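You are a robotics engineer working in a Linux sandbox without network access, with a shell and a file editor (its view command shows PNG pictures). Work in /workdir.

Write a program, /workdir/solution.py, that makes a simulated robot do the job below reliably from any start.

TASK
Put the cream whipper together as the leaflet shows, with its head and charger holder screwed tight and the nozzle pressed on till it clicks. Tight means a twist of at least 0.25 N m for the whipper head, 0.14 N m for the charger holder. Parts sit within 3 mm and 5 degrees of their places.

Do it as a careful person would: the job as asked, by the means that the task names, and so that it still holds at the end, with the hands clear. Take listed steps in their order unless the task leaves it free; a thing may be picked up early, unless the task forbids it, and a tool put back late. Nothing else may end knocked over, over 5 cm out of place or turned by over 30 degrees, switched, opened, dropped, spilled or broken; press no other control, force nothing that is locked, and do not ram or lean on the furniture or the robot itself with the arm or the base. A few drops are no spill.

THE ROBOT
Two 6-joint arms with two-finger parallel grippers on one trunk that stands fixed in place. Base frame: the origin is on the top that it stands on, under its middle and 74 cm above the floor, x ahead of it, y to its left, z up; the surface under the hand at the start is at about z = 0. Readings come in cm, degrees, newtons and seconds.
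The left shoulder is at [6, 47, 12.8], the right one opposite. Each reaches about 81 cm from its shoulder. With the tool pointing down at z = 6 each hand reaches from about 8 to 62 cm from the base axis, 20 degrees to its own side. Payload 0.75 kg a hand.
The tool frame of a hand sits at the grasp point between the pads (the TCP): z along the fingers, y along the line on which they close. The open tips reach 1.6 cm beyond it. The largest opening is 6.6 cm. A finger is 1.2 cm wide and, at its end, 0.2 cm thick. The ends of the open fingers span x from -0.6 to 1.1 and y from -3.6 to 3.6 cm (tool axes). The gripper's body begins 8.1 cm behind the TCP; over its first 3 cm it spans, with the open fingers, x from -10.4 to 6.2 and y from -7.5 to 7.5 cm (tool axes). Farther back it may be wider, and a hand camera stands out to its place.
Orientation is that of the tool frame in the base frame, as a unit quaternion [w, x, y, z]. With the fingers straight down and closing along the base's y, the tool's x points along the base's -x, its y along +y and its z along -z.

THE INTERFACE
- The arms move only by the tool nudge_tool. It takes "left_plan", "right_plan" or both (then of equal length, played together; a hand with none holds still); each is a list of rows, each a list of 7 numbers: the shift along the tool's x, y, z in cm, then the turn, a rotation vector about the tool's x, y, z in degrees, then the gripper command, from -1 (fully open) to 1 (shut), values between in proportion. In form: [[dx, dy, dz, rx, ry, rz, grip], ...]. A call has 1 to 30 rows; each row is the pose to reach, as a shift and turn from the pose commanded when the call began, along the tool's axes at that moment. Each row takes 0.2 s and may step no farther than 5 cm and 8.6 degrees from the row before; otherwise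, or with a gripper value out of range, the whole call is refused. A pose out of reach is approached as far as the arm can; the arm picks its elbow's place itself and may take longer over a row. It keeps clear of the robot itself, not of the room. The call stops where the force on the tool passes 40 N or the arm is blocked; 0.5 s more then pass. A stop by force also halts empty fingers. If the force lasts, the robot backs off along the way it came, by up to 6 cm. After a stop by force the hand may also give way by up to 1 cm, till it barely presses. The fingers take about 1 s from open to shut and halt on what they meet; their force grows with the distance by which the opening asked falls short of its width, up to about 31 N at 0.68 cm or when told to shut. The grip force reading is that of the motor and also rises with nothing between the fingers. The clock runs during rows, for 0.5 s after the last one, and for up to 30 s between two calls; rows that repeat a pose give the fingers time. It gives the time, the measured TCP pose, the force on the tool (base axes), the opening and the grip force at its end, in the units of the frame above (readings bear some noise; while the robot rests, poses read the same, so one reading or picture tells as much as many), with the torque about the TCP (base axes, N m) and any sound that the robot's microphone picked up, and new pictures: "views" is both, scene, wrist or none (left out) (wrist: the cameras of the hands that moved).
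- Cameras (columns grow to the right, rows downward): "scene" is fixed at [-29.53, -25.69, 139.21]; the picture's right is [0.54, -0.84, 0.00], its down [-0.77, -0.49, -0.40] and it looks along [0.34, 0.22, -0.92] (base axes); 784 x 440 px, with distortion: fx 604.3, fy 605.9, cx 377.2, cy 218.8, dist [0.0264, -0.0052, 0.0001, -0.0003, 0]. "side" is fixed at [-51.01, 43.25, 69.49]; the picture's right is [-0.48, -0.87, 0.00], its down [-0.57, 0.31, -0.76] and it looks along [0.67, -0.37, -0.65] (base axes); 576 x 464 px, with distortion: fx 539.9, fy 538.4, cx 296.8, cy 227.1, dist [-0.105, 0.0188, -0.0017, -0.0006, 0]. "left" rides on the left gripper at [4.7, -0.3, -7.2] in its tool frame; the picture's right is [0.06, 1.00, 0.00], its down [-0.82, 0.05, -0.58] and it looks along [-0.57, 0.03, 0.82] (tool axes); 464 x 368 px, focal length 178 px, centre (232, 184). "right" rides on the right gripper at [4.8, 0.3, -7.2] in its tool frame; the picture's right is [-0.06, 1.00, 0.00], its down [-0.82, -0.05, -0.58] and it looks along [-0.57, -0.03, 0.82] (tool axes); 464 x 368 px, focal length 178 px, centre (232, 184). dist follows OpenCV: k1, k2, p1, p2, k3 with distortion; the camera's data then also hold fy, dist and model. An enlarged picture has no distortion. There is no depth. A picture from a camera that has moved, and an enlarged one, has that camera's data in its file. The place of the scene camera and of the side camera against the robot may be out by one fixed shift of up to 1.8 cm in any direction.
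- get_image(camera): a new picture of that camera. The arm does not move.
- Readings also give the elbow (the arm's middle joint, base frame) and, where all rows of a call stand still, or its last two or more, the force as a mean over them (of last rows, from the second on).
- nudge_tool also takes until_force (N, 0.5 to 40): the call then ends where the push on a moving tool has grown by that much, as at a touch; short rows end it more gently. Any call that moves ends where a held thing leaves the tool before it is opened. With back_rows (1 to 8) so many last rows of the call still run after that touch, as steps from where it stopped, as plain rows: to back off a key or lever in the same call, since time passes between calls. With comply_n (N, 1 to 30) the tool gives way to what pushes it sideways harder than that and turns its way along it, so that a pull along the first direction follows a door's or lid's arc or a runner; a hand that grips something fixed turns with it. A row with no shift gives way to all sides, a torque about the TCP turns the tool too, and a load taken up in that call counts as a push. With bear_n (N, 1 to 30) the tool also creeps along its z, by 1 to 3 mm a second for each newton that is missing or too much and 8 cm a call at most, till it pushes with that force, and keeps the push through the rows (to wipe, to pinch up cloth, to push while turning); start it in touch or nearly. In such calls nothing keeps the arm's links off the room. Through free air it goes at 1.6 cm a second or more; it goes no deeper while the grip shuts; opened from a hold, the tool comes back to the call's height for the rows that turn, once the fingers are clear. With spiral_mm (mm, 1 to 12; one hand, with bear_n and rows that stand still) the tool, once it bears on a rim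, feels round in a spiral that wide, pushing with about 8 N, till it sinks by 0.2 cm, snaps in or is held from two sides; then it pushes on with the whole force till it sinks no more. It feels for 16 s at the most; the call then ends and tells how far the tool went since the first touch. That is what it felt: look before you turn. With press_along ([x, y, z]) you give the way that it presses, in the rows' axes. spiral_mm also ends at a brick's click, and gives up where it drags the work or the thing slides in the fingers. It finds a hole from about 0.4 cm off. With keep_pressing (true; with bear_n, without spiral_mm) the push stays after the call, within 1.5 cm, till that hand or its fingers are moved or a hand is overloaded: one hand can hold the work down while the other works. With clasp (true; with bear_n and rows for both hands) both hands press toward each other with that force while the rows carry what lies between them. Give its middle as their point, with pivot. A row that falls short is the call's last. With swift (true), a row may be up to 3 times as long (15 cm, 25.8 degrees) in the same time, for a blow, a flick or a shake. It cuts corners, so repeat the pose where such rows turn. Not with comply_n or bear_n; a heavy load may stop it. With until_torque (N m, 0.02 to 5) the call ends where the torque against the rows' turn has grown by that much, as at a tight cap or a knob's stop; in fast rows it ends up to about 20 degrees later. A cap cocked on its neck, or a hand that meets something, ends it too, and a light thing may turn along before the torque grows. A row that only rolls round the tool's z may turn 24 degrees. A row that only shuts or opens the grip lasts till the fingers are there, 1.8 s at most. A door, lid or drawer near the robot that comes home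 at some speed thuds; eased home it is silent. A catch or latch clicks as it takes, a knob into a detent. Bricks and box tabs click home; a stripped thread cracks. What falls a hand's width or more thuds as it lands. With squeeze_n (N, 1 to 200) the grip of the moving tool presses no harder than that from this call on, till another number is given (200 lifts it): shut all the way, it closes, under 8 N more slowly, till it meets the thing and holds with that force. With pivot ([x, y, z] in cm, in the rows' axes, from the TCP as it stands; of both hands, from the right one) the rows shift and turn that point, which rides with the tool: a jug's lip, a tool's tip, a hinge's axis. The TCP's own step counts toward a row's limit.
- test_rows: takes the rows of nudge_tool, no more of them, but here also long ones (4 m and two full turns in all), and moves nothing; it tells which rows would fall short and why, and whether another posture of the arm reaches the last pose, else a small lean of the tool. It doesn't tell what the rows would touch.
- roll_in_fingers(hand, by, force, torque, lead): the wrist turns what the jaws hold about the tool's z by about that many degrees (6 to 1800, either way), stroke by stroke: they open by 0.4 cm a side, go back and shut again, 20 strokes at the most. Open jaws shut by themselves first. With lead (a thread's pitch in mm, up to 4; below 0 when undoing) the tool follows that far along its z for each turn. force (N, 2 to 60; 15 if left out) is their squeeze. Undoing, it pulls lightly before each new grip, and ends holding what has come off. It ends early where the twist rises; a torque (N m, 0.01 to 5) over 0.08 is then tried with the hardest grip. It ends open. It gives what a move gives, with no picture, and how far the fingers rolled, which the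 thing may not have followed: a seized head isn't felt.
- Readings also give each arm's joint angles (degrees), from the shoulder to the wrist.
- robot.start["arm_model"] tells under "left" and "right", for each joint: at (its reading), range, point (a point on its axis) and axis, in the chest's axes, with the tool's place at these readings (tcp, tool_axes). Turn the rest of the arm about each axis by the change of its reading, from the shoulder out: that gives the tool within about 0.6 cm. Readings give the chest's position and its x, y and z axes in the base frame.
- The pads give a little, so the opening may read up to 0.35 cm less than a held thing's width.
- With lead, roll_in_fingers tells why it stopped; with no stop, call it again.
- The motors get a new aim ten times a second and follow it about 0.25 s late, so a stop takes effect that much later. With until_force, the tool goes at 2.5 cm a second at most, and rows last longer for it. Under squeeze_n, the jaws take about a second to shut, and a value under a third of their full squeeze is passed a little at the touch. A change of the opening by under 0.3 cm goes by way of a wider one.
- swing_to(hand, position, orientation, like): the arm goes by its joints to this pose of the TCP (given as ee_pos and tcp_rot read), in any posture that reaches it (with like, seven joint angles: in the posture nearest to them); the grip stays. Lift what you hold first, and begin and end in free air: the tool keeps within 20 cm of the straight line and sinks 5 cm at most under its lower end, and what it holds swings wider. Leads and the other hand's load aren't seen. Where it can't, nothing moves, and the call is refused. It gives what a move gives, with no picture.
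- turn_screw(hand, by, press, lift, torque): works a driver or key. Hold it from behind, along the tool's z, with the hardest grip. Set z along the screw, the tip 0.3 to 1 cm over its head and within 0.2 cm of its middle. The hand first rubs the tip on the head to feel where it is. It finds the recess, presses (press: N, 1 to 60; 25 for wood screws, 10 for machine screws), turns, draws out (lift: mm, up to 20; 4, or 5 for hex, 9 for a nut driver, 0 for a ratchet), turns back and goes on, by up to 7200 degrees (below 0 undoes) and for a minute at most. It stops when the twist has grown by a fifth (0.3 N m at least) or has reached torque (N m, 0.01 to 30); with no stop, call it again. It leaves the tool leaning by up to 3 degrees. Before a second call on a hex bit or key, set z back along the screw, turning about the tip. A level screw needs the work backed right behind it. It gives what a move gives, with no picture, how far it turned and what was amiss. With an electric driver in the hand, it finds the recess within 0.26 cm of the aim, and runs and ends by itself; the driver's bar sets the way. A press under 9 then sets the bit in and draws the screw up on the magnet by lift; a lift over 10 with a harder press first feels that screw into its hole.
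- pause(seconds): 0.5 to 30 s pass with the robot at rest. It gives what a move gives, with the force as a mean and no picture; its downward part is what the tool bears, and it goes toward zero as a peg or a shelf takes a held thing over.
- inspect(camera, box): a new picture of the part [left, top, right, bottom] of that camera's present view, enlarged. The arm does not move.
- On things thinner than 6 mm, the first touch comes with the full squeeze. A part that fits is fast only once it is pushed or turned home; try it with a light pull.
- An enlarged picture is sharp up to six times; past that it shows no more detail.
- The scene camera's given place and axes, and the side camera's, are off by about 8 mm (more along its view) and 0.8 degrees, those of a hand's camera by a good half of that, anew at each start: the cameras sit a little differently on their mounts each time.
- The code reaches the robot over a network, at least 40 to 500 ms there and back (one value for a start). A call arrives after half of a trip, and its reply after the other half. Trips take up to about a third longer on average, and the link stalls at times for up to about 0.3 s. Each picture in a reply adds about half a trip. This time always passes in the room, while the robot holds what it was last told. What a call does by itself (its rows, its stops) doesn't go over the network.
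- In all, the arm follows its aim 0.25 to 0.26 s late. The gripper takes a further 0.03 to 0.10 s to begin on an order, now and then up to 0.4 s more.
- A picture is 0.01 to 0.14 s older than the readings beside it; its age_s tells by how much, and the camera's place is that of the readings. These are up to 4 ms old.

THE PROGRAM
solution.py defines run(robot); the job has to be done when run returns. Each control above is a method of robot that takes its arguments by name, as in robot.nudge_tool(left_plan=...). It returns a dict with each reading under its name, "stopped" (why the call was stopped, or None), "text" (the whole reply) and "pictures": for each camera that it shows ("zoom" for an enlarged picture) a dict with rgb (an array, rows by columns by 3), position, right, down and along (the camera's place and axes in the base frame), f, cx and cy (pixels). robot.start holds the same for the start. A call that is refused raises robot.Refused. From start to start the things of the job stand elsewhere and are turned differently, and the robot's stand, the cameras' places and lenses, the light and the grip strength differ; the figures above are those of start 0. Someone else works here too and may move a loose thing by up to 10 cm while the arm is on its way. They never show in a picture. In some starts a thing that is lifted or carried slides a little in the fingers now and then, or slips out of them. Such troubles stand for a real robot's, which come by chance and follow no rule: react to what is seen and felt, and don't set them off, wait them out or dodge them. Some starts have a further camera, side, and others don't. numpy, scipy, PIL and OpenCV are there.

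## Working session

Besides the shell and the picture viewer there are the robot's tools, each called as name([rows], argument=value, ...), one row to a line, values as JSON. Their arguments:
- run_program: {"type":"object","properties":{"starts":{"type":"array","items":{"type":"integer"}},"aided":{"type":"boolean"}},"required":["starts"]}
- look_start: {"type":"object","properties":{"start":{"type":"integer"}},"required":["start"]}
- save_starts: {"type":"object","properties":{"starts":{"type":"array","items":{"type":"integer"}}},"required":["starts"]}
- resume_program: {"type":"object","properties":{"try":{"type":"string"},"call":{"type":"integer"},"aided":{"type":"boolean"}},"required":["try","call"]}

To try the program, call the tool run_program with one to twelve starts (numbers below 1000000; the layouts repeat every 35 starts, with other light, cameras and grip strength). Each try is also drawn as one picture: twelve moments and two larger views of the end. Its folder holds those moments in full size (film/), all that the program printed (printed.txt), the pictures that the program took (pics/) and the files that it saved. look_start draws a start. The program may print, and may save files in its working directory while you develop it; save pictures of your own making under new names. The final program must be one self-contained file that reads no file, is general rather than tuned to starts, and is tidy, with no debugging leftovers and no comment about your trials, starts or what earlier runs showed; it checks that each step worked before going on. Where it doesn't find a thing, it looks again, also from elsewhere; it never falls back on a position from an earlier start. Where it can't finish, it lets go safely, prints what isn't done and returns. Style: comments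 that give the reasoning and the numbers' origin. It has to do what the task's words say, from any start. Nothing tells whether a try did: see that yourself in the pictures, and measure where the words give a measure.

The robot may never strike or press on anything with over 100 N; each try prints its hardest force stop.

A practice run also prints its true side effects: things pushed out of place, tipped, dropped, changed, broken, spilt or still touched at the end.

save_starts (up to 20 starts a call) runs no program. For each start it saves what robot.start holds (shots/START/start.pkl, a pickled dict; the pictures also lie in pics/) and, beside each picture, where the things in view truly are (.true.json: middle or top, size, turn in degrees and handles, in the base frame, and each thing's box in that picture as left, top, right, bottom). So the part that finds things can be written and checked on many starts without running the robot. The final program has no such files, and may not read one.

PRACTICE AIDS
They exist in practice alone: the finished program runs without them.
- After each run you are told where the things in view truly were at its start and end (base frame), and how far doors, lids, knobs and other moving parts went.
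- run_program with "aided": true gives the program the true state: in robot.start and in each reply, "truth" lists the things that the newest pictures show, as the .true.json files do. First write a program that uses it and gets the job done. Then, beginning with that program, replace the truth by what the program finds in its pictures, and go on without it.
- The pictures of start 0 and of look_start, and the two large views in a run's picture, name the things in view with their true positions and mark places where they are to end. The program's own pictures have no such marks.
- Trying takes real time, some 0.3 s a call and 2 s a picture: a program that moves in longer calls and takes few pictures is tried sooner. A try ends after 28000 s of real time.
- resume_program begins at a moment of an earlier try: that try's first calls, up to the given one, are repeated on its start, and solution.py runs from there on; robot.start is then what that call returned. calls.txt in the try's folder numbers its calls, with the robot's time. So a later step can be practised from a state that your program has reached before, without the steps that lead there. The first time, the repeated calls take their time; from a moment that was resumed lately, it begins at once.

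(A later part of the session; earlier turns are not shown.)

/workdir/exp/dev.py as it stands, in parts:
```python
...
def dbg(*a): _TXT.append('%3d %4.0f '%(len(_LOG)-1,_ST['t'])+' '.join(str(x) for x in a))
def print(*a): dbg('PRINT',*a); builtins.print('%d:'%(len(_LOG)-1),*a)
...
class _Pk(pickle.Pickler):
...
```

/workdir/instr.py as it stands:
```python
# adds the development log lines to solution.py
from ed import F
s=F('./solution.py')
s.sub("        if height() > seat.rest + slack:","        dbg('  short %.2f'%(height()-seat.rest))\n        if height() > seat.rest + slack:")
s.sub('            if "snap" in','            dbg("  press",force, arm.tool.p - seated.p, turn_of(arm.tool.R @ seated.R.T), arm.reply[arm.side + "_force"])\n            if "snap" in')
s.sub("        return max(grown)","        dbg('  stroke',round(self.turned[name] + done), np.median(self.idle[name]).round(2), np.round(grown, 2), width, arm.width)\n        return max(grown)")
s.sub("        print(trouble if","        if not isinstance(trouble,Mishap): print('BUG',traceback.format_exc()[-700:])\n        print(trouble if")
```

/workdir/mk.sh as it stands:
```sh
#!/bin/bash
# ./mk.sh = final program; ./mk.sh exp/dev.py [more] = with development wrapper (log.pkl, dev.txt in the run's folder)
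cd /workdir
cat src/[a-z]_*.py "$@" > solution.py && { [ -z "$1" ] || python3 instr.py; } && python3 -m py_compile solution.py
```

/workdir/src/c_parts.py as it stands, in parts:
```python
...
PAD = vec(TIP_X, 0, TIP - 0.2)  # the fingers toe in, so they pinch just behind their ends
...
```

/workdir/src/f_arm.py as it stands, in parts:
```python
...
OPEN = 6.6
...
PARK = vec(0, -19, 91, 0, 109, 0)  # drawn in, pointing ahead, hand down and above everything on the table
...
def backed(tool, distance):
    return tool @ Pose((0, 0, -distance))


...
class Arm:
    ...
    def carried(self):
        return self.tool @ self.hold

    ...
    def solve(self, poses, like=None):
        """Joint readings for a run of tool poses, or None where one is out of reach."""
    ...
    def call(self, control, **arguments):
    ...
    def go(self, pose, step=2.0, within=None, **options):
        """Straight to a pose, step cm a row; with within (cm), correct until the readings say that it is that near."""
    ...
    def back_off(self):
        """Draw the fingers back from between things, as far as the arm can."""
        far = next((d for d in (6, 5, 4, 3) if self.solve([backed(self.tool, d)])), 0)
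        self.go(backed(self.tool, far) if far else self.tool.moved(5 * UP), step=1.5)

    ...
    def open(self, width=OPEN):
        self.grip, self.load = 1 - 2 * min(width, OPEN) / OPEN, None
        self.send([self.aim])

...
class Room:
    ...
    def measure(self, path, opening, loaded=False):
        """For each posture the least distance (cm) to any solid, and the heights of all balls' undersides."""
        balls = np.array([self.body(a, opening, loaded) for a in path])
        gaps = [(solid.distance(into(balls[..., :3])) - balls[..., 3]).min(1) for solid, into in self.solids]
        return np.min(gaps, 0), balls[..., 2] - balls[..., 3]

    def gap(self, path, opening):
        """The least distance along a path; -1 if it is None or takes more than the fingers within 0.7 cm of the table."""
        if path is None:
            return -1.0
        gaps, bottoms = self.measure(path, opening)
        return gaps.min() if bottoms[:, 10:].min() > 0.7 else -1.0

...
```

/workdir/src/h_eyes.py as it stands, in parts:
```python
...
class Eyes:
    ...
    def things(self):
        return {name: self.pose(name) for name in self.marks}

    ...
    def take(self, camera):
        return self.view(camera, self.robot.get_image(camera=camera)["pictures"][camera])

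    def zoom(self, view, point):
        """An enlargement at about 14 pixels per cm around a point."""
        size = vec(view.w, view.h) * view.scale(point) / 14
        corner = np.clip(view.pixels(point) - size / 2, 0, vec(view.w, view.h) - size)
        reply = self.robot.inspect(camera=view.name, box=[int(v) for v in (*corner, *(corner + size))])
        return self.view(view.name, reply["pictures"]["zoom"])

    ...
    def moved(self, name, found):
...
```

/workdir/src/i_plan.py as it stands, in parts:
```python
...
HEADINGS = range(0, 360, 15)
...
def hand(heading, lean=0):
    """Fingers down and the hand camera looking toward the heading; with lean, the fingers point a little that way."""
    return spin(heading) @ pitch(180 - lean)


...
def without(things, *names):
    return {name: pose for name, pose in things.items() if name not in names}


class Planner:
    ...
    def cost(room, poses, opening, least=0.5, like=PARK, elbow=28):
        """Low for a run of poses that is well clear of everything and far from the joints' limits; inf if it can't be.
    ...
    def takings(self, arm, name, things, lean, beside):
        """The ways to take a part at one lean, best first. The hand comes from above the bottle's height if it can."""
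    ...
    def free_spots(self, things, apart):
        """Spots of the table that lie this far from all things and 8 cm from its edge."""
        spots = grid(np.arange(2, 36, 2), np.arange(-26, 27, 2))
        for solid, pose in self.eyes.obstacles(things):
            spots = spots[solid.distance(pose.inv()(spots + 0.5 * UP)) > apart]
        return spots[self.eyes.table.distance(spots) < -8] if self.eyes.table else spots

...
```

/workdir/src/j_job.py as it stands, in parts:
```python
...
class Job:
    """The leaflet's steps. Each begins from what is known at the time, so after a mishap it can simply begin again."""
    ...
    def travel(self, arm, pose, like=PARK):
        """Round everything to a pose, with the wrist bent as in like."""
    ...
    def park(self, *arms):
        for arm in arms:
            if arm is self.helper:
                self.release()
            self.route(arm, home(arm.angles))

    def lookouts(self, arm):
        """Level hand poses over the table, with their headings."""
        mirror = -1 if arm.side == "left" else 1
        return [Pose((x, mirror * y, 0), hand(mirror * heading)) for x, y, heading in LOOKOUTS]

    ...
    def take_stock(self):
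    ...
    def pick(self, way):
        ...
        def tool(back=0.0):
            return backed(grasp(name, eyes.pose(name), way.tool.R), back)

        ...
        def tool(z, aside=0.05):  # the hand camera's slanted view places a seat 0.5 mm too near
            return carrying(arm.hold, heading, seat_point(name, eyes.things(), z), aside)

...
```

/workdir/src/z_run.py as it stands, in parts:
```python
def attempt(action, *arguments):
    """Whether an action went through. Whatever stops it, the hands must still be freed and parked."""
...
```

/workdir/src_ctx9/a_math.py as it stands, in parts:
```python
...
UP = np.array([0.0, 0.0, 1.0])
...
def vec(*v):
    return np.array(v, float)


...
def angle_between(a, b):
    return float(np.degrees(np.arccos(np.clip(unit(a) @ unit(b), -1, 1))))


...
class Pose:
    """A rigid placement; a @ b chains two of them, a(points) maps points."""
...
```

View /workdir/v/m.png

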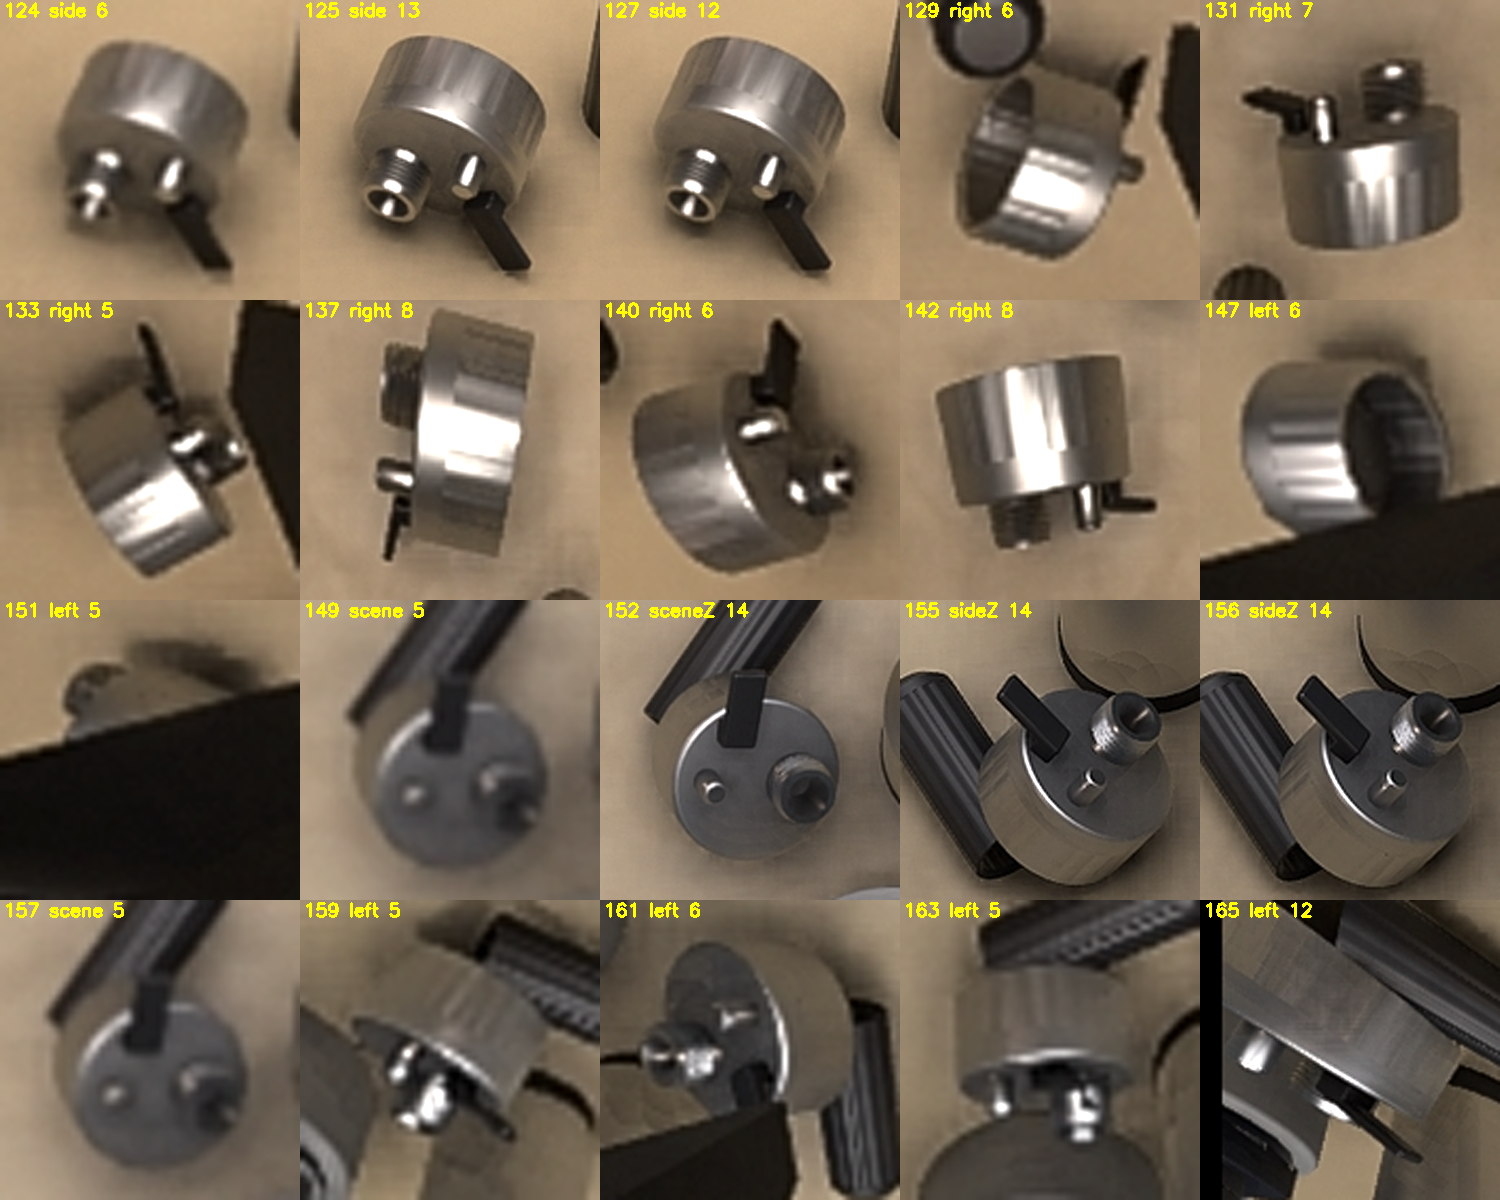

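```bash
cd /workdir && cat > exp/tumble.py <<'E'

def _run(robot):
    job=Job(robot); job.take_stock(); E,P=job.eyes,job.plan; rng=np.random.default_rng(int(abs(E.pose('bottle').p[0])*100))
    def one(name,L0,L1,z):
        T=E.things(); rest=without(T,name)
        ways=sorted([w for arm in job.arms.values() for l in L0 for w in P.takings(arm,name,T,l,PARK)],key=lambda w:w.cost)
        way=ways[int(rng.integers(min(3,len(ways))))]; job.pick(way); arm=way.arm; room=P.room(arm,E.things()); best=None
        sp=P.free_spots(rest,7); sp=sp[rng.permutation(len(sp))]
        for spot in sp[:60]:
            for h in rng.permutation(HEADINGS):
                poses=[Pose(spot+(zz)*UP,hand(h,l))@Pose(-PAD) for l,zz in ((-20,20),(10,17),(30,14),(L1,z+3),(L1,z))]
                if P.cost(room,poses,OPEN,1.5)<3:
                    g,b=room.measure(arm.solve(poses,PARK),arm.width,True)
                    if g.min()>1.5: best=poses; break
            if best: break
        job.travel(arm,best[0])
        for p in best[1:]:
            arm.go(p,step=1.5); E.take(arm.side); dbg('EXP',name,'lean',angle_between(p.axis,-UP),'carried tilt',angle_between(arm.carried.axis,UP),_T.get(name))
        arm.open(); arm.call('pause',seconds=2); arm.back_off(); E.upset[name]=Pose(spot); 
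        arm.go(arm.tool.moved(6*UP)); job.park(arm); E.take('scene'); t=_T.get(name)
        print('DROP',name,'at',spot[:2],'->',t and (t['centre'],t['tilt'],t['yaw']))
        if t: E.upset[name]=Pose(vec(*t['centre'][:2],0))
    for name,L0,L1,z in (('head',(-38,-45),int(rng.integers(85,105)),9.5),('bottle',(-38,-30),52,3.5)):
        try: one(name,L0,L1,z)
        except Exception as e: print('ERR',name,repr(e)); attempt(job.regroup)
    job.park(*job.arms.values()); dbg('CK')
    lf=E.leaflet
    if lf: lf.view=lf.outline=None
    _Pk(open('ck%03d.pkl'%(len(_LOG)-1),'wb')).dump(job)
    for cam in E.fixed:
        v=E.take(cam); TT=dict(_T)
        for n in ('head','bottle'):
            if n in TT: E.zoom(v,vec(*TT[n]['centre']))
    v=E.take('scene'); TT=dict(_T)
    for arm in job.arms.values():
        for lo in job.lookouts(arm)[:2]:
            room=P.room(arm,E.things()); pose=lo.moved(24*UP)
            if room.gap(arm.solve([pose],PARK),OPEN)>3: job.travel(arm,pose); E.take(arm.side)
        for n in ('head','bottle'):
            if n in TT:
                for k in range(8):
                    pose=backed(Pose(vec(*TT[n]['centre']),hand(rng.uniform(0,360),rng.choice([-38,0,50]))),14)
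                    if P.cost(P.room(arm,E.things()),[pose],OPEN,2)<9:
                        if attempt(lambda:job.travel(arm,pose)): E.take(arm.side)
                        break
        job.park(arm)
E
./mk.sh exp/dev.py exp/tumble.py
```

```text
(no output)
```

run_program(starts=[71,74,79,84,85,89], aided=true)

```text
start 71: the program ran to its end; ended at 260 s after 107 calls; force stops 1, the hardest at 40 N; side effects: whipper bottle is still touched; picture: runs/036_start71/film.png
truly, at the start (base frame, cm): whipper bottle middle [9.1, 13.2, 6.7], turned -127.0 degrees; whipper gasket middle [13.4, -3.0, 0.6], turned 26.0 degrees; gas charger middle [19.2, -25.2, 3.3], turned -78.0 degrees; whipper head middle [24.2, 10.1, 2.2], turned 123.0 degrees; charger holder middle [29.5, 23.5, 3.6], turned -65.0 degrees; whipper nozzle middle [6.9, -15.6, 2.2], turned -89.0 degrees; charger block middle [6.0, -25.0, 1.6], turned 96.0 degrees
truly, at the end (base frame, cm): whipper bottle middle [31.1, 47.0, 24.8], turned -125.0 degrees; whipper gasket middle [13.4, -3.0, 0.6], turned 26.0 degrees; gas charger middle [19.2, -25.2, 3.3], turned -78.0 degrees; whipper head middle [19.1, -6.1, 2.2], turned -159.0 degrees; charger holder middle [31.9, 26.4, 3.6], turned -71.0 degrees; whipper nozzle middle [6.9, -15.6, 2.2], turned -89.0 degrees
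48: DROP head at [20.  4.] -> ([19.1, -6.1, 2.2], 0, -159.0)
73: ERR bottle Mishap('the left arm stopped (stopped in row 6 (left hand): the force on the tool passed its limit at 40 N (the readings are from after the stop); the commanded pose is now the measured one)')
96: the left arm did not follow
cpu 31 calls 108 time 260

start 74: the program ran to its end; ended at 273 s after 104 calls; force stops 0; side effects: none; picture: runs/036_start74/film.png
truly, at the start (base frame, cm): whipper bottle middle [19.4, 0.8, 6.7], turned 87.0 degrees; whipper gasket middle [11.2, -10.8, 0.6], turned 159.0 degrees; gas charger middle [14.0, 7.8, 3.3], turned 143.0 degrees; whipper head middle [2.4, 15.1, 2.2], turned -118.0 degrees; charger holder middle [18.5, 31.1, 3.6], turned -49.0 degrees; whipper nozzle middle [20.9, 12.8, 2.2], turned 57.0 degrees
truly, at the end (base frame, cm): whipper bottle middle [27.6, 1.1, 3.0], turned 121.0 degrees; whipper gasket middle [11.2, -10.8, 0.6], turned 159.0 degrees; gas charger middle [14.0, 7.8, 3.3], turned 143.0 degrees; whipper head middle [11.0, 20.7, 2.2], turned 0.0 degrees; charger holder middle [18.5, 31.1, 3.6], turned -49.0 degrees; whipper nozzle middle [20.9, 12.8, 2.2], turned 57.0 degrees
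47: DROP head at [14. 18.] -> ([11.0, 20.7, 2.2], 175, 0.0)
76: ERR bottle Mishap("a pose is out of the left arm's reach")
77: a pose is out of the left arm's reach
cpu 25 calls 105 time 273

start 79: the program ran to its end; ended at 205 s after 89 calls; force stops 0; side effects: none; picture: runs/036_start79/film.png
truly, at the start (base frame, cm): whipper bottle middle [10.6, -11.9, 6.7], turned -111.0 degrees; whipper gasket middle [19.7, -0.5, 0.6], turned -106.0 degrees; gas charger middle [24.1, 6.1, 3.3], turned 127.0 degrees; whipper head middle [8.2, 20.7, 2.2], turned -77.0 degrees; charger holder middle [20.4, 17.5, 3.6], turned -70.0 degrees; whipper nozzle middle [-1.6, 11.5, 2.2], turned -71.0 degrees; charger block middle [1.0, -20.0, 1.6], turned 96.0 degrees
truly, at the end (base frame, cm): whipper bottle middle [14.8, -17.0, 3.1], turned 15.0 degrees; whipper gasket middle [19.7, -0.5, 0.6], turned -106.0 degrees; gas charger middle [24.1, 6.1, 3.3], turned 127.0 degrees; whipper head middle [2.6, 24.4, 2.2], turned -73.0 degrees; charger holder middle [20.4, 17.5, 3.6], turned -70.0 degrees; whipper nozzle middle [-1.6, 11.5, 2.2], turned -71.0 degrees
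26: the head has moved by 6.8 cm
26: ERR head Mishap('the head has to be taken another way')
62: DROP bottle at [ 16. -22.] -> ([14.8, -17.0, 3.1], 90, 15.0)
cpu 21 calls 90 time 205

start 84: the program ran to its end; ended at 252 s after 104 calls; force stops 0; side effects: whipper head on the floor; picture: runs/036_start84/film.png
truly, at the start (base frame, cm): whipper bottle middle [20.0, -9.0, 6.7], turned -129.0 degrees; whipper gasket middle [2.4, -22.5, 0.6], turned -89.0 degrees; gas charger middle [5.2, -14.4, 3.3], turned 87.0 degrees; whipper head middle [15.2, -22.6, 2.2], turned -140.0 degrees; charger holder middle [10.8, -4.1, 3.6], turned 52.0 degrees; whipper nozzle middle [10.9, 16.8, 2.2], turned 100.0 degrees
truly, at the end (base frame, cm): whipper bottle middle [20.8, -6.8, 3.1], turned 178.0 degrees; whipper gasket middle [2.4, -22.5, 0.6], turned -89.0 degrees; gas charger middle [5.2, -14.4, 3.3], turned 87.0 degrees; whipper head middle [25.5, 8.8, -71.8], turned 156.0 degrees; charger holder middle [10.8, -4.1, 3.6], turned 52.0 degrees; whipper nozzle middle [10.9, 16.8, 2.2], turned 100.0 degrees
50: DROP head at [ 12. -24.] -> ([25.5, 8.8, -71.8], 175, 156.0)
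80: DROP bottle at [ 20. -12.] -> ([20.8, -6.8, 3.1], 90, 178.0)
cpu 32 calls 105 time 252

start 85: the program ran to its end; ended at 286 s after 117 calls; force stops 0; side effects: none; picture: runs/036_start85/film.png
truly, at the start (base frame, cm): whipper bottle middle [20.2, 11.9, 6.7], turned -98.0 degrees; whipper gasket middle [9.6, 16.2, 0.6], turned 137.0 degrees; gas charger middle [8.7, 6.1, 3.3], turned -72.0 degrees; whipper head middle [18.3, -7.2, 2.2], turned -66.0 degrees; charger holder middle [4.1, -10.0, 3.6], turned -177.0 degrees; whipper nozzle middle [29.0, -2.1, 2.2], turned 174.0 degrees; leaflet middle [46.6, 10.0, 13.3], turned -91.0 degrees; espresso cup middle [51.0, 41.0, 2.8], turned -90.0 degrees; charger block middle [19.0, 30.0, 1.6], turned -84.0 degrees
truly, at the end (base frame, cm): whipper bottle middle [19.7, 0.1, 3.0], turned 136.0 degrees; whipper gasket middle [9.6, 16.2, 0.6], turned 137.0 degrees; gas charger middle [8.7, 6.1, 3.3], turned -72.0 degrees; whipper head middle [35.5, 28.4, 2.9], turned 53.0 degrees; charger holder middle [4.1, -10.0, 3.6], turned -177.0 degrees; whipper nozzle middle [29.0, -2.1, 2.2], turned 174.0 degrees; espresso cup middle [51.0, 41.0, 2.8], turned -90.0 degrees; charger block middle [19.0, 30.0, 1.6], turned -84.0 degrees
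57: DROP head at [30. 24.] -> ([35.5, 28.4, 2.9], 68, 53.0)
86: DROP bottle at [24.  4.] -> ([19.7, 0.1, 3.0], 90, 136.0)
cpu 31 calls 118 time 286

start 89: the program ran to its end; ended at 248 s after 114 calls; force stops 0; side effects: none; picture: runs/036_start89/film.png
truly, at the start (base frame, cm): whipper bottle middle [23.7, -16.1, 6.7], turned 8.0 degrees; whipper gasket middle [27.5, -25.3, 0.6], turned -169.0 degrees; gas charger middle [6.9, -15.5, 3.3], turned -106.0 degrees; whipper head middle [34.5, -13.8, 2.2], turned -51.0 degrees; charger holder middle [26.6, 2.3, 3.6], turned -175.0 degrees; whipper nozzle middle [3.0, 7.4, 2.2], turned 106.0 degrees; charger block middle [11.0, -30.0, 1.6], turned 96.0 degrees
truly, at the end (base frame, cm): whipper bottle middle [17.3, -12.9, 3.1], turned 57.0 degrees; whipper gasket middle [27.5, -25.3, 0.6], turned -169.0 degrees; gas charger middle [6.9, -15.5, 3.3], turned -106.0 degrees; whipper head middle [9.0, 10.0, 2.7], turned -62.0 degrees; charger holder middle [26.6, 2.3, 3.6], turned -175.0 degrees; whipper nozzle middle [3.0, 7.4, 2.2], turned 106.0 degrees; charger block middle [11.0, -30.0, 1.6], turned 96.0 degrees
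55: ERR head Mishap("a pose is out of the left arm's reach")
56: a pose is out of the left arm's reach
88: DROP bottle at [ 22. -16.] -> ([17.3, -12.9, 3.1], 90, 57.0)
cpu 29 calls 115 time 248
```

```bash
cd /workdir; ls; wc -l src/*.py; cat mk.sh
```

```text
__pycache__
cal6.pkl
cams.pkl
ck.sh
dt.sh
dv.py
e1.py
e2.py
e3.py
e4.py
e5.py
e6.py
e7.py
e8.py
ed.py
exp
fin.py
hands.pkl
hands.py
instr.py
lv.py
mk.sh
mont.py
pics
rp.py
runs
shots
sights
sights.py
solution.py
src
src_ctx5
src_ctx6
src_ctx7
src_ctx8
src_ctx9
start0
t1.py
t10.py
t11.py
t12.py
t13.py
t14.py
t15.py
t16.py
t17.py
t18.py
t19.py
t2.py
t20.py
t21.py
t22.py
t23.py
t24.py
t25.py
t26.py
t27.py
t28.py
t29.py
t3.py
t30.py
t31.py
t32.py
t33.py
t34.py
t35.py
t36.py
t37.py
t38.py
t39.py
t4.py
t40.py
t41.py
t42.py
t43.py
t44.py
t45.py
t46.py
t47.py
t48.py
t49.py
t5.py
t50.py
t51.py
t52.py
t53.py
t54.py
t55.py
t56.py
t57.py
t58.py
t59.py
t6.py
t60.py
t61.py
t62.py
t63.py
t64.py
t7.py
t8.py
t9.py
tr.py
v
vs.py
    91 src/a_math.py
   402 src/b_vision.py
   175 src/c_parts.py
    47 src/d_kin.py
   136 src/e_survey.py
   293 src/f_arm.py
   114 src/g_find.py
   307 src/h_eyes.py
   312 src/i_plan.py
   473 src/j_job.py
    27 src/z_run.py
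  2377 total
#!/bin/bash
# ./mk.sh = final program; ./mk.sh exp/dev.py [more] = with development wrapper (log.pkl, dev.txt in the run's folder)
cd /workdir
cat src/[a-z]_*.py "$@" > solution.py && { [ -z "$1" ] || python3 instr.py; } && python3 -m py_compile solution.py
```

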